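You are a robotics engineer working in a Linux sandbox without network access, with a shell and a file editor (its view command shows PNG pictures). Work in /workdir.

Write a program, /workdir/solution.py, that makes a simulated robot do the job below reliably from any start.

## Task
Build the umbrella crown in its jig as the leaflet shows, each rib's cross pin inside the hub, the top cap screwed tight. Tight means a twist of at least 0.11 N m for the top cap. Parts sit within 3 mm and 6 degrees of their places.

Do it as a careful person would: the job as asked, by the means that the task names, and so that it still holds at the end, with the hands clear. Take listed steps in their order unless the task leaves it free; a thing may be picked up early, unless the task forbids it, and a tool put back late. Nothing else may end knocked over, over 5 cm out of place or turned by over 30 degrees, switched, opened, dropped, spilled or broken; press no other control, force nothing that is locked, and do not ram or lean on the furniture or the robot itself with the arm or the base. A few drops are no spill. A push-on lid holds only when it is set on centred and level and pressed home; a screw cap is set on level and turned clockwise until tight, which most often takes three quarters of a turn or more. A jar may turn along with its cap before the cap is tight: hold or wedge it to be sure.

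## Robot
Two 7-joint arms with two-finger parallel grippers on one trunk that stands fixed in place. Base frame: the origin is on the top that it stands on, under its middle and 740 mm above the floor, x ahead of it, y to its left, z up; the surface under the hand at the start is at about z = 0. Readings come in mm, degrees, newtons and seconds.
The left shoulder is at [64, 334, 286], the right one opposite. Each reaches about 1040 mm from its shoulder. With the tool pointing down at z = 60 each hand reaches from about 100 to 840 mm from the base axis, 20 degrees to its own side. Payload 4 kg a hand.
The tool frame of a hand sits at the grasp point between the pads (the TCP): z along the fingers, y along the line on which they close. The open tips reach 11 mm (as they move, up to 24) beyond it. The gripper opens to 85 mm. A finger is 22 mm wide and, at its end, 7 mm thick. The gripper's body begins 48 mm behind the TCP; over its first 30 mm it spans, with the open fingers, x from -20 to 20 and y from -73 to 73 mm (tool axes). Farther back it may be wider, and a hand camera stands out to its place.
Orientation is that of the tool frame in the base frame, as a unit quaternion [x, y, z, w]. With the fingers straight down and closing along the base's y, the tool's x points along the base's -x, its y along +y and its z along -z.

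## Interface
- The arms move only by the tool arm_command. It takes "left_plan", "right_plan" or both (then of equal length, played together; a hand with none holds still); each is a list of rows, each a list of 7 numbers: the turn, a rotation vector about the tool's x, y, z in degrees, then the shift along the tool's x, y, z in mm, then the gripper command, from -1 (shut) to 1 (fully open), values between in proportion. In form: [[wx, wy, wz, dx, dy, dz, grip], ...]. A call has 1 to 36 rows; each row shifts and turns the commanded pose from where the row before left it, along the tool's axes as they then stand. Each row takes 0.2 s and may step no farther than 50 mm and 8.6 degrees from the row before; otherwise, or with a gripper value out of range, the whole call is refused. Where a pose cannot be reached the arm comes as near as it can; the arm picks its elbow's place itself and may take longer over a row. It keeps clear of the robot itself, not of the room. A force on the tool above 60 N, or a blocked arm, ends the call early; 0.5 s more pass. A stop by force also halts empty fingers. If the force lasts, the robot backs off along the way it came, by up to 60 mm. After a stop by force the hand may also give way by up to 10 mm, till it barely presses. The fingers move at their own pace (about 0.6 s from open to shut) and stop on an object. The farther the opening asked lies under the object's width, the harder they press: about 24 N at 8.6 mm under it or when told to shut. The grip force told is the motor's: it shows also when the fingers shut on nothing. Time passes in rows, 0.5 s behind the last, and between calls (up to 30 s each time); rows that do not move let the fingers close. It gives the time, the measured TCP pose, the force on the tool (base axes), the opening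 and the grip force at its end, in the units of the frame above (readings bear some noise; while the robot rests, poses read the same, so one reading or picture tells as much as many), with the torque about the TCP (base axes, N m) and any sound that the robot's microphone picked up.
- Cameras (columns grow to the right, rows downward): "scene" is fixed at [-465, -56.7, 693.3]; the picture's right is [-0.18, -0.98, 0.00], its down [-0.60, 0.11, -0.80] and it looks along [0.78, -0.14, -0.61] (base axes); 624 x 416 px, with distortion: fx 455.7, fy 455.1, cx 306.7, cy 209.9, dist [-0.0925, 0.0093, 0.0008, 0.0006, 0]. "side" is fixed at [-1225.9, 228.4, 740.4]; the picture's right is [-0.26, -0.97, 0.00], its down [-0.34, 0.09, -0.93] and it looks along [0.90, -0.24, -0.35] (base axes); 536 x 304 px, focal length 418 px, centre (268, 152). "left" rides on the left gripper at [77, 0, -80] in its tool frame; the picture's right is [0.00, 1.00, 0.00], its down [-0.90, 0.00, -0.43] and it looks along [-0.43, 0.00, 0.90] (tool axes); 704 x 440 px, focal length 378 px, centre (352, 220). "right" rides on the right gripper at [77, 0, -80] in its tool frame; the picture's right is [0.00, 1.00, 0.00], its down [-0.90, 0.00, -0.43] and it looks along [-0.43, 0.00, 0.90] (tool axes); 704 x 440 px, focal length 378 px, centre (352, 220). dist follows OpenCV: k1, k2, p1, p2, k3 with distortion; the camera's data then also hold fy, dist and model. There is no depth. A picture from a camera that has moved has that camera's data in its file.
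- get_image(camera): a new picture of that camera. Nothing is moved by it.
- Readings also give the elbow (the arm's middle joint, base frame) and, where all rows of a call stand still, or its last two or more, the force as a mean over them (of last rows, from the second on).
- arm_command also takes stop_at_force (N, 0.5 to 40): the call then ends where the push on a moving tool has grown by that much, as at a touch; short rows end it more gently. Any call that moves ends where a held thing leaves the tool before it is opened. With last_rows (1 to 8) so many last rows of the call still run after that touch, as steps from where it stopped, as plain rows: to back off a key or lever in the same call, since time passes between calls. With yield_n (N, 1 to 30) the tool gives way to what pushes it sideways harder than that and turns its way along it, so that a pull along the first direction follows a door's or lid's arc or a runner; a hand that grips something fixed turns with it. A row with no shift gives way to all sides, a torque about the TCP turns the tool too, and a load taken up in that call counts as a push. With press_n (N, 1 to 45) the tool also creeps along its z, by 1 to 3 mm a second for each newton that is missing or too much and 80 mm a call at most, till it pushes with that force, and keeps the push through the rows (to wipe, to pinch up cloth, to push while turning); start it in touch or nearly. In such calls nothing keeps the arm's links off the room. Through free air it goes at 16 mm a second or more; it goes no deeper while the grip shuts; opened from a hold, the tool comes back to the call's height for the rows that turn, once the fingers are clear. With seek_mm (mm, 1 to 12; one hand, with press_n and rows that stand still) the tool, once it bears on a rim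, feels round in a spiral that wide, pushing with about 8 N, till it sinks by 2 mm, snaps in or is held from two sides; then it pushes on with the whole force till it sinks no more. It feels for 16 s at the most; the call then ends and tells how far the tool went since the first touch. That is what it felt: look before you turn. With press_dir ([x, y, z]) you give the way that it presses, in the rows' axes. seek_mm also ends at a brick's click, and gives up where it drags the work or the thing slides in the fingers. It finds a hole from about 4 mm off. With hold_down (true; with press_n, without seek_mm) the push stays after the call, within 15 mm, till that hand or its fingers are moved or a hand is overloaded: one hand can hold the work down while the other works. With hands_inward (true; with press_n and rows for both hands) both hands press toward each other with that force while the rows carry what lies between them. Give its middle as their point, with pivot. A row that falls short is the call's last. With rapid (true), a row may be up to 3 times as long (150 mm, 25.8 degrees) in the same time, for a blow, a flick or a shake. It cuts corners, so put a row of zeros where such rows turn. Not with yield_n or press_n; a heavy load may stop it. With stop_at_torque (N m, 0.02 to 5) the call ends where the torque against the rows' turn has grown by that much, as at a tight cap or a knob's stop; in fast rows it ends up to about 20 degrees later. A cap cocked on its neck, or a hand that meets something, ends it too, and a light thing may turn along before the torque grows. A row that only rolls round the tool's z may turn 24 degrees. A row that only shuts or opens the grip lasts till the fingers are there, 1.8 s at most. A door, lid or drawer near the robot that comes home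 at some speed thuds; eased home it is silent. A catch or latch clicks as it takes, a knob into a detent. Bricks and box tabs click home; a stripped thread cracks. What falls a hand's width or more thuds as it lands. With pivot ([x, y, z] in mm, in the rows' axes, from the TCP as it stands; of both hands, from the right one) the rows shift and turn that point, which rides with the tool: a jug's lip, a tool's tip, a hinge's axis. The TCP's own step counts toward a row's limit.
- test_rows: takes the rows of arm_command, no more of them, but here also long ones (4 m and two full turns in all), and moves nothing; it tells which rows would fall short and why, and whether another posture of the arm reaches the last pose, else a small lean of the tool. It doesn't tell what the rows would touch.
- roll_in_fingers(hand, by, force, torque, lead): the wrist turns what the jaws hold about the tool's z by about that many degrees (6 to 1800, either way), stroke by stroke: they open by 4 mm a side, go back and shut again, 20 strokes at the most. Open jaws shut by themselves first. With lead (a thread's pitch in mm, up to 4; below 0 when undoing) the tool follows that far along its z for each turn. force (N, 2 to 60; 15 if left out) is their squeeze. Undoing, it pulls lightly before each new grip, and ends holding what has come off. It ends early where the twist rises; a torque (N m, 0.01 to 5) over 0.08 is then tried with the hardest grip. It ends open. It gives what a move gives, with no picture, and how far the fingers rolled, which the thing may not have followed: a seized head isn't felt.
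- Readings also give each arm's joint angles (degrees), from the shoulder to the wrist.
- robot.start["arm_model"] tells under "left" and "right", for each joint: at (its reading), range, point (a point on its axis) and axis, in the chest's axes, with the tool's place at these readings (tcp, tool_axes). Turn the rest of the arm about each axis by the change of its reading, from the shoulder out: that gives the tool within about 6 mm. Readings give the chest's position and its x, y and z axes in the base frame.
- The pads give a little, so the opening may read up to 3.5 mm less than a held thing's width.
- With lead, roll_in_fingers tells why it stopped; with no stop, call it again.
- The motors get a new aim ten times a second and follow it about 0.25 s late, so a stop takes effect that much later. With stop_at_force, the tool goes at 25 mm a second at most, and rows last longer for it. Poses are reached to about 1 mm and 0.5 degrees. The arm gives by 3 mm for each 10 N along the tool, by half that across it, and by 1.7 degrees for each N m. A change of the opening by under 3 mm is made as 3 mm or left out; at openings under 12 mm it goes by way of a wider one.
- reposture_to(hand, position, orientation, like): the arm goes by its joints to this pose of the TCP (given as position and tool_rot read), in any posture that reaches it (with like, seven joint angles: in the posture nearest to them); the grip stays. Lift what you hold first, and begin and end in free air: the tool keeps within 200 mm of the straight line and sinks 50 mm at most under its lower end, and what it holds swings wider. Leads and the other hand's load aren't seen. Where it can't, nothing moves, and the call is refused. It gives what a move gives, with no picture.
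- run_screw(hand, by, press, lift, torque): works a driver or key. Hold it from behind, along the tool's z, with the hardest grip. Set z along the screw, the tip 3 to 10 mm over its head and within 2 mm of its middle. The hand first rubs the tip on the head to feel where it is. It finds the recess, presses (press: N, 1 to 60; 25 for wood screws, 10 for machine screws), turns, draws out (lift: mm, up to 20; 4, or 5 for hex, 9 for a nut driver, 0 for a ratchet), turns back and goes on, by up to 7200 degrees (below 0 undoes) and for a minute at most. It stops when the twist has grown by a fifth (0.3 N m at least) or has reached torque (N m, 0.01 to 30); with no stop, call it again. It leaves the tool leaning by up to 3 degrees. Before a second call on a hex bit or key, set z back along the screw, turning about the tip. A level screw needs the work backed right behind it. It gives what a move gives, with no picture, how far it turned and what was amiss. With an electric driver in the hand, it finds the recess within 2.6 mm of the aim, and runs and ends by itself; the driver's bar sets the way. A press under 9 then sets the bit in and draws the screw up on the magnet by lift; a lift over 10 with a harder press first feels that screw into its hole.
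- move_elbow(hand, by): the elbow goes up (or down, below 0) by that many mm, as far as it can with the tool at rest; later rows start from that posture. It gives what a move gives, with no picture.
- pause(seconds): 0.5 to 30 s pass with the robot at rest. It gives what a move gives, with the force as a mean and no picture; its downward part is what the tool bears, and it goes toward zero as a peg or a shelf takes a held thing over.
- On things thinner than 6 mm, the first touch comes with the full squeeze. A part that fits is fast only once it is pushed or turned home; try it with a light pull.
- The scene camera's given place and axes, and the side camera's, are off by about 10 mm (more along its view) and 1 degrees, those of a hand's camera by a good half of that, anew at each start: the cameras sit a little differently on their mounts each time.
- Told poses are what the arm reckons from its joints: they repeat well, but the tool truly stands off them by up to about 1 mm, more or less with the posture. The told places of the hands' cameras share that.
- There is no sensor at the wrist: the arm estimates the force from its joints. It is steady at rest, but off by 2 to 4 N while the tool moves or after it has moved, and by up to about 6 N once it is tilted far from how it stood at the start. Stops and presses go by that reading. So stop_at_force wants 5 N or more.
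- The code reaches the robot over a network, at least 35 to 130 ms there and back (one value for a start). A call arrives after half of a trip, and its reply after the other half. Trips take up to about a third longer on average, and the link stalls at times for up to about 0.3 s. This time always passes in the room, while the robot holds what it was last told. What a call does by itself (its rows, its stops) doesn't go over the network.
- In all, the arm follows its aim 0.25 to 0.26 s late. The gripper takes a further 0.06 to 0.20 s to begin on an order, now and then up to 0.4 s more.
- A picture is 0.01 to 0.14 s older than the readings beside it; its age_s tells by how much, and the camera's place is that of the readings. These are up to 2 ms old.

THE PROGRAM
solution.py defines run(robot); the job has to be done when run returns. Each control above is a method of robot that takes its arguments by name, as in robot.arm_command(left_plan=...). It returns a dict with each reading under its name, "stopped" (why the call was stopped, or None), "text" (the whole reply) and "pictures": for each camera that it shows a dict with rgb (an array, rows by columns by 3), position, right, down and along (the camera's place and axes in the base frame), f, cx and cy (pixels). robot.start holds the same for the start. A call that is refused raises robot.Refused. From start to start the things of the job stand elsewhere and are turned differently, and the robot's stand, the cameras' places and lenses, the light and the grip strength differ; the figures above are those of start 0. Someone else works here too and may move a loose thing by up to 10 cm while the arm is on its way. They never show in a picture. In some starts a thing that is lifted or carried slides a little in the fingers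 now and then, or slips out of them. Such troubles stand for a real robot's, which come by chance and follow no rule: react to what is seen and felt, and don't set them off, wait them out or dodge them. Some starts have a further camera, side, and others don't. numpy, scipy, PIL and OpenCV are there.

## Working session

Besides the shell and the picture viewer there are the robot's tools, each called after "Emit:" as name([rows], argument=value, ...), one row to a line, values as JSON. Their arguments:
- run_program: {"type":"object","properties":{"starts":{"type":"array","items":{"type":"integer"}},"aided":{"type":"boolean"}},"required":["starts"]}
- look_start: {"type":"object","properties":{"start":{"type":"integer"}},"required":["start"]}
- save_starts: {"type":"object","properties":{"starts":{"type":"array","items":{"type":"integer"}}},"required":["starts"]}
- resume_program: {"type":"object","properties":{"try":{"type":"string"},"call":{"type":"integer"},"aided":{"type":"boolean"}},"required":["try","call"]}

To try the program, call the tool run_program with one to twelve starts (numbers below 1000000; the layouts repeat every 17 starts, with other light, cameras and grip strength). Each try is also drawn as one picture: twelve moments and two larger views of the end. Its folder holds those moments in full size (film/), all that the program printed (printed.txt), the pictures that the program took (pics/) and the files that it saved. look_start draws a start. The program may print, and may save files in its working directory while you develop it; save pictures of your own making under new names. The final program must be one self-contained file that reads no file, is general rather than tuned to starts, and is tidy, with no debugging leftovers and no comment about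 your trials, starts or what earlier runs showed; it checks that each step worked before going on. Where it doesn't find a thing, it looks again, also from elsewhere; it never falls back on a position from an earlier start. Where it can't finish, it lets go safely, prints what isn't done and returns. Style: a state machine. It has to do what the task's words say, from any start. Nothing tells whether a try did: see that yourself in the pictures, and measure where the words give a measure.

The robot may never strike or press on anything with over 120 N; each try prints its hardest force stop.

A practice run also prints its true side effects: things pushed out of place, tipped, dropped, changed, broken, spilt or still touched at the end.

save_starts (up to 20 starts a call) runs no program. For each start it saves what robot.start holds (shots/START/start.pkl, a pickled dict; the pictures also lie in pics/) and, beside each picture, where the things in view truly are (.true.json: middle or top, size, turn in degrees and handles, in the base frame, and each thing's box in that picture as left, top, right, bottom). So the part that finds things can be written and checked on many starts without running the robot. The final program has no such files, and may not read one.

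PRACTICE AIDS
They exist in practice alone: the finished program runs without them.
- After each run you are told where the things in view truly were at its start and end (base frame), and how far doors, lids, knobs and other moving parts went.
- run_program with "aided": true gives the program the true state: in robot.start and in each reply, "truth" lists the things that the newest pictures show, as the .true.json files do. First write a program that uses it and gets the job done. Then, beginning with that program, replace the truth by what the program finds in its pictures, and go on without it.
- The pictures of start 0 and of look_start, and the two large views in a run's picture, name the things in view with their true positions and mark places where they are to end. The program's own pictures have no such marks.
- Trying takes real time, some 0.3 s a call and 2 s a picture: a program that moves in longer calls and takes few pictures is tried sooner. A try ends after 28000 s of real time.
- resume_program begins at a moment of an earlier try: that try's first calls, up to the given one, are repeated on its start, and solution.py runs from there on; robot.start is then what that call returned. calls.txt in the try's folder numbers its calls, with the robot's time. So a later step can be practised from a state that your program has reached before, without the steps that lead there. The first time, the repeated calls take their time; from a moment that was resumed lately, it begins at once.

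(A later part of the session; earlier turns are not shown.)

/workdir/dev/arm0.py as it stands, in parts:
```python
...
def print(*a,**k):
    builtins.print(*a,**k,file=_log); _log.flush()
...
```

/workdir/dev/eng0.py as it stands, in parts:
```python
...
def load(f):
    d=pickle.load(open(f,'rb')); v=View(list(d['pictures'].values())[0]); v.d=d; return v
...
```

```bash
cd /workdir && cat src/d_find.py
```

```text
# ---------------------------------------------------------------- finding things on the bench


def tinted(tints, colour):
    """How well tints lie in a colour's ranges of brightness, redness and blueness (0 to 1)."""
    low, high = np.array(colour, np.float32).T
    outside = np.maximum(low - tints, tints - high) / np.float32([0.3, 0.08, 0.1])
    return np.clip(0.5 - outside.max(-1), 0, 1)


WOOD = (-0.8, 0.6), (-0.1, 0.15), (-0.2, 0.12)
BLUE = (-1.0, 0.3), (-1.2, -0.34), (0.3, 1.2)
BLACK = (-4, -0.42), (-0.5, -0.06), (0.06, 0.6)
STEEL = (-0.6, 1.5), (-0.36, -0.1), (0.11, 0.45)
CREAM = (-0.3, 1.2), (-0.35, -0.09), (-0.2, 0.11)
BRASS = (-0.7, 1.5), (-0.3, 0.4), (-2.5, -0.28)
RED = (-1.2, 0.4), (0.27, 1.5), (-0.1, 0.6)
GREY = (-4, 1.5), (-0.43, -0.08), (0.08, 0.55)


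class Chart:
    """A square lattice on a level."""

    def __init__(self, middle, half, cell, z):
        line = np.arange(-half, half + 0.1, cell)
        self.cell = cell
        self.points = np.stack(np.meshgrid(middle[0] + line, middle[1] + line, [z], indexing="ij"),
                               -1)[:, :, 0].astype(np.float32)

    def read(self, view):
        """The tints that a view shows on the lattice, and where it shows them."""
        pixels = view.project(self.points).astype(np.float32)
        ahead = view.camera.local(self.points)[..., 2] > 0.4 * norm(self.points - view.camera.p)
        tints, clear = (cv2.remap(image, pixels, None, cv2.INTER_LINEAR)
                        for image in (view.tints, view.clear))
        return tints, clear * ahead.astype(np.float32)

    def mean(self, image, region, reach, yaw=0.0):
        """The image's mean over a region, a test of x and y, set on each cell and turned by yaw."""
        line = np.arange(-(reach // self.cell), reach // self.cell + 1) * self.cell
        x, y, _ = np.moveaxis(np.dstack(np.meshgrid(line, line, [0], indexing="ij")) @ turn_z(yaw), -1, 0)
        weights = region(x, y).astype(np.float32)
        return cv2.filter2D(image, -1, weights / weights.sum(), borderType=cv2.BORDER_CONSTANT)

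    def overview(self, views, colour):
        """The share of the views that show each cell in a colour, and the best that any shows."""
        shown = [(tinted(tints, colour) * seen, seen) for tints, seen in map(self.read, views)]
        hits, seen = np.moveaxis(np.array(shown), 1, 0)
        return hits.sum(0) / (seen.sum(0) + 0.1), hits.max(0), seen.max(0)


def find_jig(views):
    """The rough place of the blue disc, or None."""
    chart = Chart([300, 0], 800, 5, Jig.FLOOR)
    blue = chart.overview(views, BLUE)[0]
    score = (chart.mean(blue, lambda x, y: np.hypot(x, y) < Jig.RADIUS, 115)
             - chart.mean(blue, lambda x, y: np.abs(np.hypot(x, y) - 128) < 12, 140))
    return upright(chart.points.reshape(-1, 3)[score.argmax()] * [1, 1, 0]) if score.max() > 0.3 else None


def find_leaflet(views, jig):
    """The pose of the middle of the leaflet's lower edge, x pointing behind it, or None."""
    chart = Chart(jig.p, 600, 5, 0)
    _, wood, seen = chart.overview(views, WOOD)
    bench = np.maximum(wood, np.float32(norm(chart.points - jig.p) < Jig.RADIUS + 10))
    bench = cv2.morphologyEx(bench, cv2.MORPH_OPEN, np.ones((3, 3)))
    offsets, best = chart.points - jig.p, (0.0, None)
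    for yaw in range(0, 360, 3):
        sheet = chart.mean(seen * (1 - bench), lambda x, y: (abs(x - 20) < 20) & (abs(y) < 210), 220, yaw)
        front = chart.mean(bench, lambda x, y: (abs(x + 12) < 12) & (abs(y) < 210), 220, yaw)
        sides = chart.mean(bench, lambda x, y: (abs(x - 20) < 20) & (abs(abs(y) - 235) < 25), 270, yaw)
        score = sheet * front * sides * (offsets @ heading(yaw) > 100) * (norm(offsets) < 400)
        if score.max() > best[0]:
            best = score.max(), upright(chart.points.reshape(-1, 3)[score.argmax()], yaw)
    return best[1] if best[0] > 0.2 else None


class Walls:
    """The sides of the bare bench top, but for those that are open toward free points of the room."""

    def __init__(self, views, jig, shoulders, free):
        chart = Chart(jig.p, 900, 10, 0)
        share, best, _ = chart.overview(views, WOOD)
        wood = cv2.morphologyEx(np.uint8(best > 0.8), cv2.MORPH_OPEN, np.ones((5, 5)))
        _, labels, sizes, _ = cv2.connectedComponentsWithStats(wood)
        large = 1 + np.flatnonzero(sizes[1:, cv2.CC_STAT_AREA] > 0.15 * wood.sum())
        inside = [chart.points[np.isin(labels, large)]] + [p + ring(100, 0, pitch=40)[0] for p in shoulders]
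        sides = ConvexHull(np.vstack(inside)[:, :2]).equations
        self.sides = sides[(free[:, :2] @ sides[:, :2].T + sides[:, 2] < 0).all(0)]
        self.bare = chart.points[cv2.erode(np.uint8(share > 0.6), np.ones((7, 7))) > 0]

    def distance(self, points):
        return -(points[:, :2] @ self.sides[:, :2].T + self.sides[:, 2]).max(1)


class Kind:
    """What a sort of part looks like: its shape, colour and size, and how it repeats when turned.

    A rod has a half length. level is the height at which the part is laid out, and a two-sided
    part is the same when it is turned over.
    """

    def __init__(self, name, shape, colour, radius, height, period=None, length=0.0, level=0.0,
                 two_sided=False):
        self.name, self.shape, self.colour = name, shape, colour
        self.radius, self.height, self.length = radius, height, length
        self.period, self.level = period, level
        self.bulk = RIB_BULK if shape is RIB else shape
        self.middle = height / 2 * UP
        self.sides = [Pose(), Pose(height * UP, turn([180, 0, 0]))][:1 + two_sided]

    def axis(self, pose):
        """The direction of the long axis of a rib, or of the axis of another part."""
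        return pose.R[:, 0 if self.shape is RIB else 2]

    def span(self, pose):
        """The heights of the lowest and the highest point."""
        heights = pose.apply(self.shape.points)[:, 2]
        return heights.min(), heights.max()

    @cached_property
    def facets(self):
        return ConvexHull(self.shape.points - self.middle).equations

    def at_rest(self, pose, floor):
        """The pose into which the part would topple from this one on a floor."""
        normals = self.facets[:, :3] @ pose.R.T
        down = normals[np.argmin(-self.facets[:, 3] / np.maximum(-normals[:, 2], 0.01) ** 0.3
                                 + 99 * (normals[:, 2] > -0.75))]
        pose = pose.spun(pose.apply(self.middle), unit(np.cross(down, -UP)) * angle_between(down, -UP))
        return pose.shifted((floor - self.span(pose)[0]) * UP)

    def blobs(self, view, chart, tints, seen):
        """Strength and rough pose of each patch of this colour and size on a view's chart."""
        match = tinted(tints, self.colour) * seen
        ground = np.maximum(tinted(tints, WOOD), tinted(tints, BLUE) * (self.colour != BLUE))
        clutter = np.maximum(match, 0.7 * (1 - ground) * seen)
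        rim = self.radius + (5 if self.length else 8 + self.height / 3)
        core, reach = max(2, 0.85 * self.radius), self.length + rim + 4
        yaws = np.arange(0, 180, 5.0) if self.length else [0.0]

        def away(x, y):
            return np.hypot(np.maximum(abs(x) - self.length, 0), y)

        scores = np.array([chart.mean(match, lambda x, y: away(x, y) <= core, reach, yaw)
                           - chart.mean(clutter, lambda x, y: abs(away(x, y) - rim) < 3, reach, yaw)
                           for yaw in yaws])
        score = scores.max(0)
        peaks = np.argwhere((score > 0.2) & (score == maximum_filter(score, 11)))
        z = self.level + (self.height if self.height < 7 else self.height / 2)
        return [(score[i, k], upright(view.on_level(view.project(chart.points[i, k]), z),
                                      yaws[scores[:, i, k].argmax()]).at_height(self.level))
                for i, k in peaks]

    def settle(self, view, rough, screen=None):
        """Fits the shape near a rough pose."""
        step = max(0.5, norm(rough.p - view.camera.p) / 300)
        if self.length:
            yaws, spans = [-2, 0, 2, 178, 180, 182], ((20, step), (3, step))
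        else:
            yaws, spans = np.arange(0, self.period or 1, 5), ((6, step), (6, step))
        pose = best_match(view, self.shape, [rough @ upright([0, 0, 0], yaw) for yaw in yaws],
                          grid(*spans, (0, 1), axes=rough.R), screen)
        return fit([view], self.shape, pose, [3, 3, 0, 0, 0, 4 if self.period else 0],
                   screen=screen, reaches=(3, 2, 1.5))

    def recognise(self, view, rough, screen=None):
        """Like settle, but without support where a part of the same colour fits better."""
        found = self.settle(view, rough, screen)
        rivals = [k for k in KINDS.values() if k.colour == self.colour == BLACK and k is not self]
        if any(k.settle(view, rough, screen).support > found.support for k in rivals):
            return found._replace(support=0.0)
        return found


KINDS = {kind.name: kind for kind in (
    Kind("stand", STAND, BLUE, 26, 6, period=90),
    Kind("shaft", SHAFT, STEEL, 4.8, 118, period=60, length=50),
    Kind("runner", RUNNER, BLACK, 12.75, 32),
    Kind("spring", SPRING, STEEL, 7.4, 20, two_sided=True),
    Kind("hub", HUB, CREAM, 17.9, 21, period=60),
    Kind("rib", RIB, STEEL, 1.8, 6, period=360, length=50, level=12, two_sided=True),
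    Kind("plate", PLATE, BRASS, 17, 9),
    Kind("washer", WASHER, RED, 11, 6, two_sided=True),
    Kind("cap", CAP, BLACK, 14, 18))}

# A stray is a part that was not found by the way in which such parts are laid out.
Sighting = namedtuple("Sighting", "pose score stray", defaults=[False])


class Bench:
    """What is known of the bench: the things that stay, and where the loose ones were seen."""

    def __init__(self, jig, leaflet, walls, shoulders):
        self.jig, self.leaflet, self.walls, self.shoulders = jig, leaflet, walls, np.array(shoulders)
        self.fixtures = [(jig, JIG), (Pose(), MAST)] + [(Pose(p * FLAT), ARM_BASE) for p in shoulders]
        self.fixtures += [(leaflet, LEAFLET)] if leaflet else []
        self.seen = {name: [] for name in KINDS}
        self.loose = {name: 6 if name == "rib" else 1 for name in KINDS}
        self.built, self.rest, self.shaft_waits = [], [], True

    def likely(self, name):
        """The best sightings of a kind, as many as there are loose parts of it."""
        return [s for s in self.seen[name] if s.score > 0.04][:self.loose[name]]

    def floor(self, point):
        return Jig.FLOOR if norm((point - self.jig.p)[:2]) < Jig.RADIUS else 0.0

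    def crowding(self, shoulder, point):
        """How closely an arm has to pass the other one to reach a point (0 where there is room)."""
        other = max(self.shoulders - shoulder, key=norm)
        return max(0, 200 - norm(np.linspace(0, point - shoulder, 20)[:, :2] - other[:2]).min())

    def screen(self, points, eye, grown=0.5):
        """Which points the fixtures hide from the eye."""
        return np.any([solid.hides(pose.local(points), pose.local(eye), grown)
                       for pose, solid in self.fixtures], 0)

    def sight(self, views, names, middle=None, half=560):
        """Where the views show each of the named kinds, the likeliest place first."""
        middle = self.jig.p if middle is None else middle
        found = {name: [] for name in names}
        for view in views:
            centre = middle if half < 300 else view.on_level(view.centre + [0, 40], 0)
            chart = Chart(centre, min(half, 0.9 * view.camera.p[2]), 2.0, 10)
            tints, seen = chart.read(view)
            for name in names:
                kind = KINDS[name]
                blobs = [(strength, pose) for strength, pose in kind.blobs(view, chart, tints, seen)
                         if norm(pose.p - middle) < half
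                         and not self.screen(pose.p[None] + 0.5 * kind.height * UP, view.camera.p, 4)[0]]
                for strength, pose in sorted(blobs, key=lambda b: -b[0])[:8 if kind.colour == STEEL else 3]:
                    match = kind.recognise(view, pose, self.screen)
                    if match.support > 0.45 and match.count > 25:
                        nearness = 300 / max(200, norm(match.pose.p - view.camera.p))
                        found[name].append(Sighting(match.pose, nearness * strength * match.support ** 3))
        return {name: merged(sightings) for name, sightings in found.items()}

    def update(self, views, middle=None, half=560):
        """Takes in new views; what they should have shown again and do not becomes doubtful."""
        def in_view(point):
            return ((middle is None or norm(point - middle) < half)
                    and any(view.sees(point[None], 40)[0] and not self.screen(point[None], view.camera.p, 8)[0]
                            for view in views))

        strays = [s.pose.apply(KINDS[name].bulk.points) for name in KINDS for s in self.seen[name] if s.stray]
        names = [name for name in KINDS if name != "shaft" and self.loose[name] > sum(s.stray for s in self.seen[name])]
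        fresh = self.sight(views, names, middle, half)
        if self.shaft_waits:
            fresh["shaft"] = [s._replace(pose=shaft_in(s.pose, views[-1])) for s in fresh["stand"]]
        for name, sightings in fresh.items():
            sightings[:] = [s for s in sightings if all(norm((points - s.pose.p)[:, :2]).min() > 12 for points in strays)]
            old = [s._replace(score=s.score * (0.2 if in_view(s.pose.p) and not s.stray else 1))
                   for s in self.seen[name] if s.stray or all(norm(s.pose.p - new.pose.p) > 16 for new in sightings)]
            self.seen[name] = merged(sightings + old)
        return fresh

    def take(self, name, place):
        """Notes that a hand has taken a part."""
        if name == "rib" and place[2] > 8 and not self.floor(place):
            self.rest += [place] + [s.pose.p for s in self.likely(name) if not s.stray]
        self.forget(name, place)
        self.loose[name] -= 1
        self.seen[name], self.shaft_waits = self.likely(name), False

    def bare(self):
        """Places on the open bench, away from all things and from the ribs' rest."""
        rest = np.array(self.rest + [s.pose.p for s in self.likely("rib")] + [self.jig.p]) * FLAT
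        return [p for p in self.walls.bare[(self.walls.bare[:, :2] // 10 % 3 == 0).all(1)]
                if norm(rest - p).min() > 95 and self.clearance([Pose(p)], np.array([[0, 0, 45, 45.0]])) >= 0]

    def lookouts(self, firsts):
        """Places from which the whole bench in reach is seen, beginning with the likeliest ones."""
        start = [*firsts, self.jig.p][0]
        others = sorted(self.walls.bare, key=lambda p: norm(p - start))
        near = [p for p in others if norm(p - start) < 260] if norm(self.jig.p - start) > 260 else []
        places = []
        for group, apart in ((firsts, 100), (near, 200), ([self.jig.p], 55), (others, 200)):
            for p in group:
                if all(norm((p - q)[:2]) > apart for q in places) and norm((self.shoulders - p)[:, :2]).min() < 760:
                    places.append(p * FLAT)
        return places

    def add_stray(self, name, pose):
        self.seen[name].insert(0, Sighting(pose, 10.0, True))

    def forget(self, name, place):
        self.seen[name] = [s for s in self.seen[name] if norm(s.pose.p - place) > 12]

    def things(self):
        """Name, pose and shape of each loose thing."""
        return [(name, s.pose, KINDS[name].bulk) for name in KINDS for s in self.likely(name)]

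    def obstacles(self, but=None):
        """The solids that a hand has to keep off, but for the part at the place but."""
        return ([(pose, ARM_ROOM if shape is ARM_BASE else shape) for pose, shape in self.fixtures]
                + self.built + [(self.jig, DISC), (Pose(), self.walls)]
                + [(pose, shape) for name, pose, shape in self.things()
                   if but is None or name == "stand" or norm(pose.p - but) > 12])

    def known_bodies(self):
        """Convex bodies that span all the things whose place is known."""
        solids = self.fixtures + self.built + [thing[1:] for thing in self.things()]
        solids += [(self.leaflet, LEAFLET_FOOT)] if self.leaflet else []
        rim = self.jig.apply(ring(Jig.RADIUS, 0, pitch=12)[0])
        return ([body for pose, shape in solids for body in shape.bodies(pose)]
                + [np.array([a, b, a + Jig.FLOOR * UP, b + Jig.FLOOR * UP]) for a, b in zip(rim, np.roll(rim, 1, 0))])

    def clearance(self, tools, balls, but=None):
        """The least distance from the obstacles of balls that ride on a tool at these poses."""
        centres = np.concatenate([tool.apply(balls[:, :3]) for tool in tools])
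        radii = np.tile(balls[:, 3], len(tools))
        floor = (centres[:, 2] - radii)[radii > 10].min(initial=99)
        return min(floor, *[(solid.distance(pose.local(centres)) - radii).min()
                            for pose, solid in self.obstacles(but)])


def shaft_in(stand, view):
    """The shaft's pose in its stand: its flats lie along one pair of the stand's sides."""
    return best_match(view, SHAFT, [stand @ upright([0, 0, 6], yaw) for yaw in (0, 30)], np.zeros((1, 3)))


def has_slid(before, after, bodies):
    """Whether a part in the hand, which the bodies span in one view, shows elsewhere in a later one."""
    mask = before.covered(bodies) * before.clear
    edges = [norm(view.slopes[1]) / (norm(view.slopes[1]) + 4) for view in (before, after)]
    first, second = [image - cv2.GaussianBlur(image, (0, 0), 4) for image in edges]
    lag = max(range(-40, 41), key=lambda lag: (mask * first * np.roll(second, -lag, 0)).sum())
    log("INHAND", lag)
    return abs(lag) > 3


def in_hand(view, shape, tool, held):
    """The pose of a part in the hand as a view shows it, if it may have slid or swung between the pads."""
    expected, axes = tool @ held, tool.R
    poses = [expected.spun(tool.apply(12 * UP), angle * axes[:, 1]) for angle in range(-16, 17, 2)]
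    start = best_match(view, shape, poses, grid((7, 0.7), (0, 1), (8, 2), axes=axes))
    found = fit([view], shape, start, [2, 1.5, 2, 0, 4, 0], axes)
    log("REFIT", (tool.inverse() @ found.pose).p - held.p, turn_of(axes.T @ found.pose.R @ held.R.T), found.support)
    return tool.inverse() @ found.pose


def swung(view, tool, held):
    """The shaft's pose in the hand if it has swung between the pads, by where a view shows its foot."""
    poses = [(tool @ held).spun(tool.apply(12 * UP), angle * tool.R[:, 1]) for angle in np.arange(-16, 16.1, 0.25)]
    scores = [scan(view, SHAFT, pose, np.zeros((1, 3)), lambda points, _: pose.local(points)[:, 2] > 5)
              for pose in poses]
    log("SWUNG", np.argmax(scores) / 4 - 16, np.max(scores))
    return tool.inverse() @ poses[np.argmax(scores)]


def merged(sightings):
    """Joins the sightings of one place; the best of them gives the pose."""
    groups = []
    for sighting in sorted(sightings, key=lambda s: -s.score):
        near = [i for i, group in enumerate(groups) if norm(group.pose.p - sighting.pose.p) < 16]
        if near:
            groups[near[0]] = groups[near[0]]._replace(score=groups[near[0]].score + 0.3 * sighting.score)
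        else:
            groups.append(sighting)
    return sorted(groups, key=lambda s: -s.score)


# ---------------------------------------------------------------- finding a part however it lies


def unlike_disc(view, jig):
    """0 at the pixels that look like the jig's disc round them, whose sheen is nearly grey; else 1."""
    disc = view.covered([jig.apply(ring(Jig.RADIUS, Jig.FLOOR, pitch=12)[0])]) > 0
    if not disc.any():
        return 1
    signs = np.dstack([view.tints[..., 0] / 3, view.tints[..., 2] - view.tints[..., 1]])
    ground = np.where(disc[..., None], signs, np.median(signs[disc], 0))[::8, ::8]
    ground = cv2.resize(median_filter(ground, (11, 11, 1)), disc.shape[::-1])
    return np.where(disc, np.clip((norm(signs - ground) - 0.06) / 0.06, 0, 1), 1)


class Space:
    """How likely each cell of a block of space holds something of a kind's colour, by all views."""

    HALF, CELL, TOP = 160.0, 2.0, 146.0

    def __init__(self, views, kind, bench, middle):
        line = np.arange(-self.HALF, self.HALF + 0.1, self.CELL)
        self.points = np.stack(np.meshgrid(middle[0] + line, middle[1] + line, np.arange(1, self.TOP, self.CELL),
                                           indexing="ij"), -1).astype(np.float32)
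        colour = GREY if kind.colour in (STEEL, BLACK) else kind.colour
        mend = cv2.getStructuringElement(cv2.MORPH_ELLIPSE, (1, 1) if kind.length else (13, 13))
        known, self.masks, votes, voters = bench.known_bodies(), [], 0, 0.7
        for view in views:
            free = view.clear * (1 - cv2.dilate(view.covered(known), np.ones((5, 5))))
            hit = cv2.morphologyEx(tinted(view.tints, colour) * unlike_disc(view, bench.jig), cv2.MORPH_CLOSE, mend)
            self.masks.append((view, hit, free))
            image = np.dstack([free * (2.5 * hit - 1.5), free]).astype(np.float32)
            seen = view.sample(view.project(self.points), np.pad(image[1:-1, 1:-1], ((1, 1), (1, 1), (0, 0))))
            votes, voters = votes + seen[..., 0], voters + seen[..., 1]
        self.filled = np.maximum(votes / voters, 0)

    def at(self, points):
        return map_coordinates(self.filled, np.moveaxis((points - self.points[0, 0, 0]) / self.CELL, -1, 0), order=1)

    def agreement(self, shape, pose):
        """How well the shape's outline and the patches of the colour cover each other (0 to 1)."""
        both, either = 0, 200
        for view, hit, free in self.masks:
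            inside = view.covered(shape.bodies(pose))
            both += (inside * hit * free).sum()
            either += (np.maximum(inside, hit * cv2.dilate(inside, np.ones((11, 11)))) * free).sum()
        return both / either

    def lumps(self, radius, jig):
        """Frames in the middles of the fullest lone places about that large: low, or in the jig."""
        size = int(1.4 * radius / self.CELL) | 1
        mean = uniform_filter(self.filled, size, mode="constant")
        score = mean - uniform_filter(mean, (3 * size, 3 * size, 1), mode="constant")
        score *= (self.points[..., 2] < 36) | (norm(self.points[..., :2] - jig.p[:2]) < Jig.RADIUS)
        found, least = [], max(0.1, 0.4 * score.max())
        while len(found) < 4 and score.max() > least:
            found.append(Pose(self.points.reshape(-1, 3)[score.argmax()]))
            score[(np.abs(self.points - found[-1].p) < [2 * radius, 2 * radius, 40]).all(-1)] = 0
        return found

    def rods(self, radius):
        """Frames in the middles of the likeliest thin rods as long as a rib, x along them."""
        cloud, weights = self.points[self.filled > 0.4], self.filled[self.filled > 0.4]
        found, chance = [], np.random.default_rng(0)
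        while len(cloud) > 30 and len(found) < 6:
            a, b = cloud[chance.integers(len(cloud), size=(2, 4000))]
            keep = (norm(b - a) > 25) & (norm(b - a) < 115)
            if not keep.any():
                break
            middles, ways = (a + b)[keep] / 2, unit(b - a)[keep]
            sides = unit(np.cross(UP + [1e-3, 0, 0], ways))
            lines = middles[:, None] + np.arange(-104, 105, 2.0)[:, None] * ways[:, None]
            beside = np.minimum(*[self.at(lines + sign * (radius + 5) * sides[:, None]) for sign in (1, -1)])
            score = uniform_filter(np.maximum(self.at(lines) - beside, 0), (1, 57), mode="constant")
            i, k = np.unravel_index(score.argmax(), score.shape)
            if score[i, k] < 0.15:
                break
            frame = Pose(lines[i, k], np.stack([ways[i], sides[i], np.cross(ways[i], sides[i])], 1))
            for _ in range(3):
                local = frame.local(cloud)
                near = (np.abs(local) < [60, radius + 2.5, 3 * radius + 5]).all(1)
                if near.sum() > 8:
                    (dy, dz), (y, z) = np.polyfit(local[near, 0], local[near, 1:], 1, w=weights[near])
                    frame = frame @ Pose([0, y, z], turn(np.degrees([0, -dz, dy])))
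            found.append(frame)
            cloud, weights = cloud[~near], weights[~near]
        return found


def attitudes(kind):
    """The ways in which a part may be turned in the frame of a lump or a rod."""
    if kind.length:
        rolls = [turn([0, 90, 0]) @ turn_z(30)] if kind.name == "shaft" else [np.eye(3), turn([90, 0, 0])]
        return [turn_z(end + yaw) @ turn([0, pitch, 0]) @ roll
                for end, yaw, pitch, roll in product((0, 180), (-1.2, 0, 1.2), (-3, 0, 3), rolls)]
    tilts = [(0, 360), (20, 45), (42, 30), (64, 20), (85, 15)]
    tilts += [(180 - tilt, step) for tilt, step in tilts[:-1] if len(kind.sides) == 1]
    return [turn_z(yaw) @ turn([0, tilt, 0]) @ turn_z(spin) for tilt, step in tilts for yaw in range(0, 360, step)
            for spin in range(0, kind.period if kind.period and step == 360 else 1, 15)]


Find = namedtuple("Find", "pose support agreement merit")


def locate(views, kind, bench, middle):
    """The places, unknown so far, at which several views show a part of a kind; the best first."""
    space, shape = Space(views, kind, bench, middle), kind.shape
    if shape is SPRING:
        views, shape = [view.painted(hit) for view, hit, _ in space.masks], Shape(Drum(7.3, 0, 20))

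    def trials(poses, axes, spans, spread, bonus):
        matches = best_matches(views, shape, poses, grid(*spans, axes=axes), bench.screen)
        for way_up in (-1, 0, 1):
            for pose in [p for p in matches if round(p.R[2, 2]) == way_up][:2]:
                found = fit(views, shape, pose, spread, axes, bench.screen, (4, 3, 2, 1.5, 1.5))
                agreement = space.agreement(kind.shape, found.pose)
                sunk = max(0, -1.5 - kind.span(found.pose)[0])
                merit = found.support + agreement + 0.2 * np.log(found.count + 1) - 0.1 * sunk + bonus
                yield Find(found.pose, found.support, agreement, merit)

    finds = []
    for seed in space.rods(kind.radius) if kind.length else space.lumps(kind.radius, bench.jig):
        poses = [seed @ Pose(-R @ kind.middle, R) for R in attitudes(kind)]
        spans = ((24, 1.5), (2, 1), (6, 2)) if kind.length else ((5, 1), (5, 1), (12, 2))
        options = list(trials(poses, seed.R, spans, [3, 3, 3, 0 if kind.length else 8, 8, 8], 0))
        for floor in {bench.floor(seed.p), kind.level}:
            options += trials([kind.at_rest(pose, floor) for pose in poses], turn_z(seed.yaw),
                              (*spans[:2], (0, 1)), [3, 3, 0, 0, 0, 8], 0.12)
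        if options:
            best = max(options, key=lambda find: find.merit)
            rested = kind.at_rest(best.pose, bench.floor(best.pose.apply(kind.middle)))
            if not kind.length and norm(rested.apply(shape.points) - best.pose.apply(shape.points)).max() < 4:
                best = best._replace(pose=rested)
            centre = best.pose.apply(kind.middle)
            finds += [] if bench.screen(centre[None], centre + UP)[0] else [best]
    return sorted(finds, key=lambda find: -find.support - find.agreement)
```

```bash
cd /workdir && cat off.py t5.py t10.py ed.py mkres.py dev/wrap.py; tail -30 runs/029_start351/log.txt | cut -c1-220
```

```text
"""offline access to saved Job states"""
import pickle,glob,io,sys,numpy as np
import crown
from crown import *
from tools import lv,crop,draw,bgr
np.set_printoptions(precision=2,suppress=True,linewidth=200,legacy="1.25")
crown.log=lambda *a: print(*a)
class R:
    class Refused(Exception): pass
    def __init__(s,n): s.start=pickle.load(open(f'shots/{n if n<34 else n%17}/start.pkl','rb'))
class U(pickle.Unpickler):
    def persistent_load(self,k):
        return self.robot if k=="robot" else self.robot.start if k=="reply" else STEPS[k[1]] if k[0]=="step" else getattr(crown,k[1])
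def job_of(f):
    u=U(open(f,'rb')); u.robot=R(int(f.split('start')[1].split('/')[0])); return u.load()
_job_of=job_of
def job_of(f):
    j=_job_of(f)
    if j.bench is not None and not hasattr(j.bench,'shoulders'):
        j.bench.shoulders=np.array([a.shoulder for a in j.arms]); w=j.bench.walls
        w.sides=w.sides[w.sides[:,:2]@OPEN_ROOM[:2]+w.sides[:,2]<0]
    return j
from off import *
names={id(v):k for k,v in vars(crown).items() if isinstance(v,(Shape,Drum))}
def worst(bench,tools,balls):
    obs=bench.obstacles()
    c=np.concatenate([t.apply(balls[:,:3]) for t in tools]); r=np.tile(balls[:,3],len(tools))
    ds=[(s.distance(p.local(c))-r) for p,s in obs]
    k=int(np.argmin([d.min() for d in ds])); i=ds[k].argmin()
    return round(ds[k].min(),1),names.get(id(obs[k][1]),'walls'),obs[k][0].p[:2].round(),balls[i%len(balls)].round(),c[i].round(),f"{i//len(balls)}/{len(tools)}"
def explain(bench,arm,goal,joints):
    balls=np.vstack([hand_balls(round(arm.gap)),arm.load])
    print('from',arm.joints.round(),arm.aim.p,'to',joints.round(),goal.p)
    climb=lambda pose,z:[pose] + [arm.raised(pose, level) for level in sorted({SAFE_HEIGHT, z}) if level > pose.p[2] + 1]
    for z in (160,235,310,385,460):
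        up,down=climb(arm.aim,z),climb(goal,z)
        a,b=arm.inverse(up[-1],arm.joints),arm.inverse(down[-1],joints)
        if a is None or b is None: print(z,'ik',a,b); continue
        swing=np.linspace(a,b,40)
        aloft=[p for p in along(up,20)+along(down,20) if p.p[2]>158]
        print(z,b.round(),worst(bench,[arm.forward(q)[0] for q in swing],balls),'aloft',worst(bench,aloft,balls)[:2],round(min(map(arm.elbow_room,swing))))
def setq(arm,q):
    pose=arm.forward(np.array(q,float))[0]; arm.aim=pose
    arm.reply=dict(arm.reply); arm.reply[arm.hand+'_joint angles']=q; arm.reply[arm.hand+'_position']=pose.p
    arm.reply[arm.hand+'_tool_rot']=Rotation.from_matrix(pose.R).as_quat()
if __name__=='__main__':
    j=job_of('runs/027_start354/s0275_set_down.pkl'); setq(j.arm,[67,57,-15,72,-37,18,-114]); explain(j.bench,j.arm,j.plan.way[0],j.plan.joints)
    setq(j.arm,[61,35,0,59,0,86,0]); explain(j.bench,j.arm,j.plan.way[0],j.plan.joints)
    j=job_of('runs/026_start1/s0082_set_down.pkl'); setq(j.arm,[62,25,-1,75,1,80,0]); explain(j.bench,j.arm,j.plan.way[0],j.plan.joints)
    j=job_of('runs/027_start353/s0117_search.pkl'); setq(j.arm,[36,7,-4,100,0,73,0]); j.arm.reply['left_finger_gap']=85
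    def tr(goal,joints=None,detour=True): explain(j.bench,j.arm,goal,joints)
    j.travel=tr; j.arm.look=lambda:None; j.look_at(j.lookouts[0])
from t5 import *
import time
j=job_of('runs/027_start351/s0343_descend.pkl')
print(j.bench.fixtures[1][1] is MAST)
for k in range(2):
    t=time.time(); p=j.plan_grip(j.sighting.pose,-3); print(time.time()-t, j.bench.clearance(along(p.way,12),hand_balls(p.opening),j.sighting.pose.p)); p.arm.failures.append(p.way[-1])
def ways(j,goal,joints):
    arm=j.arm; balls=np.vstack([hand_balls(round(arm.gap)),arm.load])
    for base in [None,*(arm.base_angle(j.bench.jig.p)+vec(0,-25,25,-50,50))]:
        w=free_way(j.bench,arm,goal,joints,balls,base); print(base,w and ([q.round() for q in w[1]],w[2][0].p))
j=job_of('runs/029_start351/s0321_route.pkl'); j.route(); setq(j.arm,[146,34,-4,119,18,74,8]); ways(j,j.plan.way[0],j.plan.joints)
a,b=vec(32,-10,-11,105,-2,84,33),vec(146,13,-4,101,17,111,20)
print([round(j.arm.elbow_room(q)) for q in np.linspace(a,b,15)], worst(j.bench,[j.arm.forward(q)[0] for q in np.linspace(a,b,40)],hand_balls(22)))
a,b=vec(145,11,-5,99,18,115,21),vec(55,28,0,78,-27,113,-36)
print([round(j.arm.elbow_room(q)) for q in np.linspace(a,b,15)])
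import sys
def sub(f,a,b,n=1):
    f='src/'+f; s=open(f).read()
    assert s.count(a)>=1,('missing',f,a[:70])
    assert n==0 or s.count(a)==n,('count',s.count(a),f,a[:70])
    open(f,'w').write(s.replace(a,b))
def between(f,a,b,new):
    """replace from the start of a up to (not including) b"""
    f='src/'+f; s=open(f).read()
    assert s.count(a)==1,('count',s.count(a),f,a[:70])
    i=s.index(a); j=s.index(b,i+len(a)) if b else len(s)
    open(f,'w').write(s[:i]+new+s[j:])
"""mkres.py RUN STATEFILE [experiment.py]: builds solution.py that resumes from a saved state"""
import sys,os,base64,zlib,subprocess
f=sys.argv[1]; call,state=os.path.basename(f)[1:-4].split('_',1)
open('v/blob.py','w').write(f'\n_CALL={int(call)}\n_STATE="{state}"\n_BLOB="{base64.b64encode(zlib.compress(open(f,"rb").read())).decode()}"\n')
subprocess.run(['python3','build.py','dev/wrap.py','v/blob.py']+sys.argv[2:]); print(os.path.dirname(f),int(call))


# ---- development wrapper
import builtins, pickle, os, base64, zlib, copyreg, io
np.set_printoptions(precision=2, suppress=True, linewidth=200, legacy="1.25")
_log = open("log.txt", "w")
_calls = [0]
class _P(pickle.Pickler):
    def persistent_id(self, o):
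        if isinstance(o, _Robot): return "robot"
        if isinstance(o, dict) and "text" in o and "stopped" in o: return "reply"
        if isinstance(o, Step): return ("step", STEPS.index(o))
        if isinstance(o, (Shape, Drum, Block)):
            for k, v in globals().items():
                if v is o: return ("global", k)
        if isinstance(o, type) and o.__name__ in globals() and globals()[o.__name__] is o: return ("global", o.__name__)
        return None
class _U(pickle.Unpickler):
    def persistent_load(self, k):
        return self.robot if k == "robot" else self.robot.start if k == "reply" else STEPS[k[1]] if k[0] == "step" else globals()[k[1]]
def log(*a):
    if a[0] == "STATE":
        try:
            with open(f"s{_calls[0]:04d}_{a[1].__name__}.pkl", "wb") as f: _P(f).dump(a[2])
        except Exception as e: builtins.print("PICKLE", e, file=_log)
        a = ("   >", a[1].__name__, "call", _calls[0])
    if a[0] == "TROUBLE" and not isinstance(a[1], Trouble):
        import traceback; a = ("TROUBLE BUG", traceback.format_exc()); builtins.print("BUG", repr(a[1][-150:]))
    builtins.print(*a, file=_log); _log.flush()
class _Robot:
    def __init__(self, r): self.r, self.start, self.Refused = r, r.start, r.Refused
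    def __getattr__(self, n):
        f = getattr(self.r, n)
        def call(**k):
            _calls[0] += 1
            return f(**k)
        return call
_n = [0]
_look = Arm.look
def _saving_look(self):
    v = _look(self)
    pickle.dump(dict(pic=dict(rgb=v.rgb.astype(np.uint8), f=v.focal, cx=v.centre[0], cy=v.centre[1], **dict(zip(('right','down','along'), (v.tool @ CAMERA).R.T))),
                     hand=self.hand, gap=self.gap, mount=self.mount, tool=(self.pose.p, self.pose.R), truth=self.reply.get("truth")), open(f"v{_n[0]:03d}.pkl", "wb"))
    log(f"   [v{_n[0]:03d}] {self.hand} {v.tool.p}"); _n[0] += 1
    return v
Arm.look = _saving_look
_note = Arm.note
def _noting(self, reply, aim):
    s = _note(self, reply, aim)
    extra = [l for l in reply["text"].split("\n") if not l.startswith(("left", "right", "chest", "time", "stopped", "truth"))]
    log(f"   . {self.hand[0]} t{reply.get('time')} aim {aim.p} y{wrap(aim.yaw+180):.0f} t{aim.tilt:.0f} err {self.pose.p - aim.p} F{self.read('ft_force')} g{self.gap} q{self.joints.round().astype(int)}", (s or "")[:110], " | ".join(extra)[:300])
    return s
Arm.note = _noting
_swing = Arm.swing_to
def _swinging(self, pose, joints):
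    try: r = _swing(self, pose, joints)
    except NoWay as e:
        log("   SWING REFUSED", self.joints.round(), pose.p, joints.round(), str(e)[:300]); raise
    if r: log("   SWING FAILED", pose.p, joints.round(), r[:300])
    return r
Arm.swing_to = _swinging
_run = run
def _load(robot, blob):
    u = _U(io.BytesIO(zlib.decompress(base64.b64decode(blob)))); u.robot = robot
    j = u.load()
    if j.bench is not None and not hasattr(j.bench, "shoulders"):
        j.bench.shoulders = np.array([a.shoulder for a in j.arms]); w = j.bench.walls
        w.sides = w.sides[w.sides[:, :2] @ OPEN_ROOM[:2] + w.sides[:, 2] < 0]
    return j
def _loop(job, state):
    while state:
        log("STATE", state, job)
        job.patience -= 1
        try: state = state() if job.patience else job.give_up()
        except (Trouble, job.arm.robot.Refused, ValueError) as trouble:
            log("TROUBLE", trouble); state = job.recover if job.patience > 0 else None
def run(robot):
    try:
        robot = _Robot(robot)
        if "_BLOB" in globals():
            _calls[0] = _CALL
            job = _load(robot, _BLOB)
            if "experiment" in globals(): experiment(job, robot)
            else: _loop(job, getattr(job, _STATE))
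        else: _run(robot)
    except Exception:
        import traceback; log(traceback.format_exc()); builtins.print("EXC", traceback.format_exc()[-200:])
   . l t799.8 aim [231.3 155.  145. ] y40 t0 err [0. 0. 0.] F[-1.6  0.2  0.1] g41.1 q[ 14  10 -35 134   9  38  84]  
   . l t810.2 aim [230.05 154.75 145.3 ] y-120 t0 err [-0.25  0.15 -0.3 ] F[-1.  -0.6 -0.7] g41.1 q[  42    7   -4  135    1   38 -107]  
   . l t811.1 aim [230.05 154.75 145.3 ] y-120 t0 err [-0.25  0.25 -0.4 ] F[-0.9 -0.6 -0.7] g41.1 q[  42    7   -4  135    1   38 -107]  
   . l t820.9 aim [230.05 154.75 145.3 ] y-120 t0 err [ 0.05 -0.05 -1.  ] F[-0.6  0.5  1. ] g41.1 q[ 14  10 -35 134   9  38  84]  fingers rolled: 200.0 | strokes: 2
ROLL 200.0 False 1100.0 [230.1 154.7 144.3] 41.1
   . l t821.9 aim [230.1 154.7 144.3] y40 t0 err [0. 0. 0.] F[-0.4  0.3  1.1] g41.1 q[ 14  10 -35 134   9  38  84]  
   . l t832.2 aim [230.05 154.75 145.3 ] y-120 t0 err [-0.05  0.45 -0.2 ] F[-0.8  0.5  0.8] g41.1 q[  42    7   -4  135    1   38 -106]  
   . l t833.2 aim [230.05 154.75 145.3 ] y-120 t0 err [-0.05  0.45 -0.2 ] F[-0.9  0.4  0.6] g41.1 q[  42    7   -4  135    1   38 -106]  
   . l t842.9 aim [230.05 154.75 145.3 ] y-120 t0 err [-0.15  0.55 -0.9 ] F[-0.7  1.  -0.6] g41.6 q[ 15  10 -35 134   9  38  84]  fingers rolled: 200.0 | strokes: 2
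ROLL 200.0 False 1300.0 [229.9 155.3 144.4] 41.6
   . l t843.9 aim [229.9 155.3 144.4] y40 t0 err [0. 0. 0.] F[-0.7  0.8 -0.6] g41.6 q[ 15  10 -35 134   9  38  84]  
   . l t854.2 aim [230.05 154.75 145.3 ] y-120 t0 err [-0.05  0.35  0.1 ] F[-1.7  1.1  0.4] g41.6 q[  42    7   -4  135    1   38 -106]  
   . l t855.2 aim [230.05 154.75 145.3 ] y-120 t0 err [-0.05  0.35  0.1 ] F[-1.8  1.2  0.4] g41.6 q[  42    7   -4  135    1   38 -106]  
   . l t872.9 aim [230.05 154.75 145.3 ] y-120 t0 err [-0.15  0.15 -0.5 ] F[-1.5 -0.2  0.8] g40.7 q[ 24   8 -24 135   6  38  27] the twist at the wrist rose to the torque asked for fingers rolled: 170.0 | strokes: 3
ROLL 170.0 True 1470.0 [229.9 154.9 144.8] 40.7
   . l t874.0 aim [229.9 154.9 144.8] y101 t0 err [0. 0. 0.] F[-1.6 -0.3  0.8] g40.7 q[ 24   8 -24 135   6  38  27]  
   . l t881.5 aim [230.05 154.75 145.3 ] y-120 t0 err [ 0.05 -0.15 -0.4 ] F[-0.9  0.   0.6] g40.7 q[  41    7   -4  135    1   38 -106]  
   . l t882.5 aim [230.05 154.75 145.3 ] y-120 t0 err [ 0.15 -0.15 -0.4 ] F[-0.9  0.2  0.3] g40.7 q[  41    7   -4  135    1   38 -106]  
   . l t894.6 aim [230.05 154.75 145.3 ] y-120 t0 err [0.15 0.05 0.5 ] F[-1.4  0.6  0.7] g42.0 q[ 39   7  -7 135   1  38 -88] the twist at the wrist rose to the torque asked for fingers rolled: 9.0 | strokes: 2
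ROLL 9.0 True 1479.0 [230.2 154.8 145.8] 42.0
   . l t895.6 aim [230.2 154.8 145.8] y-139 t0 err [0.  0.1 0. ] F[-1.5  0.8  0.9] g42.0 q[ 39   7  -7 135   1  38 -88]  
   . l t897.4 aim [230.05 154.75 145.3 ] y-120 t0 err [ 0.15 -0.05  0.3 ] F[-0.9 -1.3  0.1] g42.0 q[  41    7   -5  135    1   38 -106]  
   . l t898.4 aim [230.05 154.75 145.3 ] y-120 t0 err [0.25 0.05 0.2 ] F[-1.  -1.4  0.2] g42.0 q[  41    7   -5  135    1   38 -106]  
   . l t899.4 aim [230.05 154.75 185.  ] y-120 t0 err [-0.65  0.15  0.4 ] F[-2.3 -0.3 -0.9] g42.0 q[  41    1   -5  131    0   47 -106]  
   > advance call 414
   > choose call 414
   > finish call 414
   . l t901.0 aim [230.05 154.75 260.  ] y-120 t0 err [ 0.25 -0.05 -0.3 ] F[ 0.   0.5 -0.6] g42.0 q[  40   -5   -5  121   -1   64 -104]  
   [v012] left [230.3 154.7 259.7]
END 42.0
```

```bash
cd /workdir && python3 -c "
import pickle,numpy as np
t=pickle.load(open('v/truth.pkl','rb'))
print(type(t), list(t.keys())[:20] if isinstance(t,dict) else len(t))
for k in sorted(t):
    v=t[k]
    print(k, v if not isinstance(v,dict) else {n:(np.round(p,0).tolist() if not isinstance(p,dict) else p) for n,p in v.items() if 'rib' not in n})
" | cut -c1-420; ls runs | tr '\n' ' '
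```

```text
<class 'dict'> [0, 1, 2, 3, 4, 5, 6, 7, 8, 9, 10, 11, 12, 13, 14, 15, 16]
0 [{'name': 'umbrella shaft', 'centre': [264.0, 81.0, 65.0], 'size': [10.0, 9.0, 118.0], 'yaw': -23.0, 'tilt': 0, 'foot_top_z': [6.0, 124.0]}, {'name': 'black runner', 'centre': [6.0, -86.0, 16.0], 'size': [26.0, 26.0, 32.0], 'yaw': -57.0, 'tilt': 0, 'foot_top_z': [0.0, 32.0]}, {'name': 'buffer spring', 'centre': [51.0, -170.0, 10.0], 'size': [15.0, 15.0, 20.0], 'yaw': 46.0, 'tilt': 0, 'foot_top_z': [0.0, 20.0]}, {'n
1 [{'name': 'umbrella shaft', 'centre': [238.0, 249.0, 65.0], 'size': [10.0, 9.0, 118.0], 'yaw': -67.0, 'tilt': 0, 'foot_top_z': [6.0, 124.0]}, {'name': 'black runner', 'centre': [149.0, 498.0, 16.0], 'size': [26.0, 26.0, 32.0], 'yaw': -35.0, 'tilt': 0, 'foot_top_z': [0.0, 32.0]}, {'name': 'buffer spring', 'centre': [302.0, 296.0, 10.0], 'size': [15.0, 15.0, 20.0], 'yaw': 147.0, 'tilt': 0, 'foot_top_z': [0.0, 20.0]},
2 [{'name': 'umbrella shaft', 'centre': [172.0, 19.0, 65.0], 'size': [10.0, 9.0, 118.0], 'yaw': -48.0, 'tilt': 0, 'foot_top_z': [6.0, 124.0]}, {'name': 'black runner', 'centre': [255.0, 33.0, 16.0], 'size': [26.0, 26.0, 32.0], 'yaw': -57.0, 'tilt': 0, 'foot_top_z': [0.0, 32.0]}, {'name': 'buffer spring', 'centre': [167.0, 107.0, 10.0], 'size': [15.0, 15.0, 20.0], 'yaw': -110.0, 'tilt': 0, 'foot_top_z': [0.0, 20.0]}, 
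3 [{'name': 'umbrella shaft', 'centre': [173.0, 291.0, 65.0], 'size': [10.0, 9.0, 118.0], 'yaw': -71.0, 'tilt': 0, 'foot_top_z': [6.0, 124.0]}, {'name': 'black runner', 'centre': [177.0, 487.0, 16.0], 'size': [26.0, 26.0, 32.0], 'yaw': -39.0, 'tilt': 0, 'foot_top_z': [0.0, 32.0]}, {'name': 'buffer spring', 'centre': [369.0, 201.0, 10.0], 'size': [15.0, 15.0, 20.0], 'yaw': 93.0, 'tilt': 0, 'foot_top_z': [0.0, 20.0], '
4 [{'name': 'umbrella shaft', 'centre': [281.0, 287.0, 65.0], 'size': [10.0, 9.0, 118.0], 'yaw': -86.0, 'tilt': 0, 'foot_top_z': [6.0, 124.0]}, {'name': 'black runner', 'centre': [339.0, 516.0, 16.0], 'size': [26.0, 26.0, 32.0], 'yaw': -177.0, 'tilt': 0, 'foot_top_z': [0.0, 32.0], 'box': [385, 30, 411, 58]}, {'name': 'buffer spring', 'centre': [357.0, 300.0, 10.0], 'size': [15.0, 15.0, 20.0], 'yaw': 93.0, 'tilt': 0, 
5 [{'name': 'umbrella shaft', 'centre': [287.0, 300.0, 65.0], 'size': [10.0, 9.0, 118.0], 'yaw': -112.0, 'tilt': 0, 'foot_top_z': [6.0, 124.0]}, {'name': 'black runner', 'centre': [219.0, 469.0, 16.0], 'size': [26.0, 26.0, 32.0], 'yaw': 92.0, 'tilt': 0, 'foot_top_z': [0.0, 32.0]}, {'name': 'buffer spring', 'centre': [343.0, 228.0, 10.0], 'size': [15.0, 15.0, 20.0], 'yaw': 11.0, 'tilt': 0, 'foot_top_z': [0.0, 20.0], '
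6 [{'name': 'umbrella shaft', 'centre': [293.0, 408.0, 65.0], 'size': [10.0, 9.0, 118.0], 'yaw': -125.0, 'tilt': 0, 'foot_top_z': [6.0, 124.0]}, {'name': 'black runner', 'centre': [413.0, 378.0, 16.0], 'size': [26.0, 26.0, 32.0], 'yaw': -159.0, 'tilt': 0, 'foot_top_z': [0.0, 32.0], 'box': [151, 63, 189, 94]}, {'name': 'buffer spring', 'centre': [354.0, 339.0, 10.0], 'size': [15.0, 15.0, 20.0], 'yaw': 27.0, 'tilt': 0,
7 [{'name': 'umbrella shaft', 'centre': [336.0, 318.0, 65.0], 'size': [10.0, 9.0, 118.0], 'yaw': -86.0, 'tilt': 0, 'foot_top_z': [6.0, 124.0], 'box': [142, 0, 205, 16]}, {'name': 'black runner', 'centre': [47.0, 454.0, 16.0], 'size': [26.0, 26.0, 32.0], 'yaw': -167.0, 'tilt': 0, 'foot_top_z': [0.0, 32.0]}, {'name': 'buffer spring', 'centre': [445.0, 203.0, 10.0], 'size': [15.0, 15.0, 20.0], 'yaw': -53.0, 'tilt': 0, '
8 [{'name': 'umbrella shaft', 'centre': [359.0, 304.0, 65.0], 'size': [10.0, 9.0, 118.0], 'yaw': -82.0, 'tilt': 0, 'foot_top_z': [6.0, 124.0], 'box': [64, 29, 158, 46]}, {'name': 'black runner', 'centre': [153.0, 304.0, 16.0], 'size': [26.0, 26.0, 32.0], 'yaw': -23.0, 'tilt': 0, 'foot_top_z': [0.0, 32.0]}, {'name': 'buffer spring', 'centre': [136.0, 195.0, 10.0], 'size': [15.0, 15.0, 20.0], 'yaw': -27.0, 'tilt': 0, '
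9 [{'name': 'umbrella shaft', 'centre': [291.0, 297.0, 65.0], 'size': [10.0, 9.0, 118.0], 'yaw': -124.0, 'tilt': 0, 'foot_top_z': [6.0, 124.0]}, {'name': 'black runner', 'centre': [210.0, 391.0, 16.0], 'size': [26.0, 26.0, 32.0], 'yaw': -103.0, 'tilt': 0, 'foot_top_z': [0.0, 32.0]}, {'name': 'buffer spring', 'centre': [373.0, 455.0, 10.0], 'size': [15.0, 15.0, 20.0], 'yaw': 134.0, 'tilt': 0, 'foot_top_z': [0.0, 20.0]
10 [{'name': 'umbrella shaft', 'centre': [266.0, 317.0, 65.0], 'size': [10.0, 9.0, 118.0], 'yaw': -124.0, 'tilt': 0, 'foot_top_z': [6.0, 124.0]}, {'name': 'black runner', 'centre': [421.0, 508.0, 16.0], 'size': [26.0, 26.0, 32.0], 'yaw': -153.0, 'tilt': 0, 'foot_top_z': [0.0, 32.0], 'box': [353, 22, 386, 58]}, {'name': 'buffer spring', 'centre': [93.0, 406.0, 10.0], 'size': [15.0, 15.0, 20.0], 'yaw': -75.0, 'tilt': 0
11 [{'name': 'umbrella shaft', 'centre': [284.0, 324.0, 65.0], 'size': [10.0, 9.0, 118.0], 'yaw': -111.0, 'tilt': 0, 'foot_top_z': [6.0, 124.0], 'box': [111, 22, 175, 37]}, {'name': 'black runner', 'centre': [180.0, 267.0, 16.0], 'size': [26.0, 26.0, 32.0], 'yaw': -141.0, 'tilt': 0, 'foot_top_z': [0.0, 32.0]}, {'name': 'buffer spring', 'centre': [162.0, 462.0, 10.0], 'size': [15.0, 15.0, 20.0], 'yaw': -23.0, 'tilt': 
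12 [{'name': 'umbrella shaft', 'centre': [359.0, 249.0, 65.0], 'size': [10.0, 9.0, 118.0], 'yaw': -111.0, 'tilt': 0, 'foot_top_z': [6.0, 124.0], 'box': [191, 58, 239, 79]}, {'name': 'black runner', 'centre': [293.0, 235.0, 16.0], 'size': [26.0, 26.0, 32.0], 'yaw': 69.0, 'tilt': 0, 'foot_top_z': [0.0, 32.0]}, {'name': 'buffer spring', 'centre': [260.0, 304.0, 10.0], 'size': [15.0, 15.0, 20.0], 'yaw': -104.0, 'tilt': 0
13 [{'name': 'umbrella shaft', 'centre': [302.0, 253.0, 65.0], 'size': [10.0, 9.0, 118.0], 'yaw': -112.0, 'tilt': 0, 'foot_top_z': [6.0, 124.0]}, {'name': 'black runner', 'centre': [407.0, 218.0, 16.0], 'size': [26.0, 26.0, 32.0], 'yaw': -124.0, 'tilt': 0, 'foot_top_z': [0.0, 32.0], 'box': [149, 66, 183, 93]}, {'name': 'buffer spring', 'centre': [127.0, 420.0, 10.0], 'size': [15.0, 15.0, 20.0], 'yaw': -116.0, 'tilt':
14 [{'name': 'umbrella shaft', 'centre': [421.0, 341.0, 65.0], 'size': [10.0, 9.0, 118.0], 'yaw': -109.0, 'tilt': 0, 'foot_top_z': [6.0, 124.0], 'box': [234, 163, 269, 211]}, {'name': 'black runner', 'centre': [451.0, 215.0, 16.0], 'size': [26.0, 26.0, 32.0], 'yaw': 173.0, 'tilt': 0, 'foot_top_z': [0.0, 32.0], 'box': [128, 182, 164, 213]}, {'name': 'buffer spring', 'centre': [384.0, 409.0, 10.0], 'size': [15.0, 15.0,
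15 [{'name': 'umbrella shaft', 'centre': [297.0, 319.0, 65.0], 'size': [10.0, 9.0, 118.0], 'yaw': -100.0, 'tilt': 0, 'foot_top_z': [6.0, 124.0]}, {'name': 'black runner', 'centre': [325.0, 398.0, 16.0], 'size': [26.0, 26.0, 32.0], 'yaw': 63.0, 'tilt': 0, 'foot_top_z': [0.0, 32.0], 'box': [199, 0, 222, 3]}, {'name': 'buffer spring', 'centre': [421.0, 390.0, 10.0], 'size': [15.0, 15.0, 20.0], 'yaw': 96.0, 'tilt': 0, 'f
16 [{'name': 'umbrella shaft', 'centre': [303.0, 396.0, 65.0], 'size': [10.0, 9.0, 118.0], 'yaw': -69.0, 'tilt': 0, 'foot_top_z': [6.0, 124.0]}, {'name': 'black runner', 'centre': [380.0, 422.0, 16.0], 'size': [26.0, 26.0, 32.0], 'yaw': -151.0, 'tilt': 0, 'foot_top_z': [0.0, 32.0], 'box': [296, 61, 320, 87]}, {'name': 'buffer spring', 'centre': [435.0, 219.0, 10.0], 'size': [15.0, 15.0, 20.0], 'yaw': -160.0, 'tilt': 
002_start3 003_start3 004_start6 006_start6 007_start6 008_start6 009_start0 009_start10 010_start108 010_start126 010_start144 010_start164 010_start18 010_start182 010_start200 010_start218 010_start36 010_start54 010_start72 010_start90 011_start6 012_start6 013_start6 014_start6 015_start6 016_start6 017_start14 017_start15 017_start23 018_start12 018_start13 018_start14 018_start23 019_start12 020_start12 021_start13 021_start14 021_start15 021_start6 022_start6 023_start3 023_start4 024_start3 025_start3 026_start0 026_start1 026_start2 026_start5 026_start7 026_start8 027_start343 027_start344 027_start346 027_start349 027_start350 027_start351 027_start352 027_start353 027_start354 027_start355 027_start356 028_start346 029_start351 
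```

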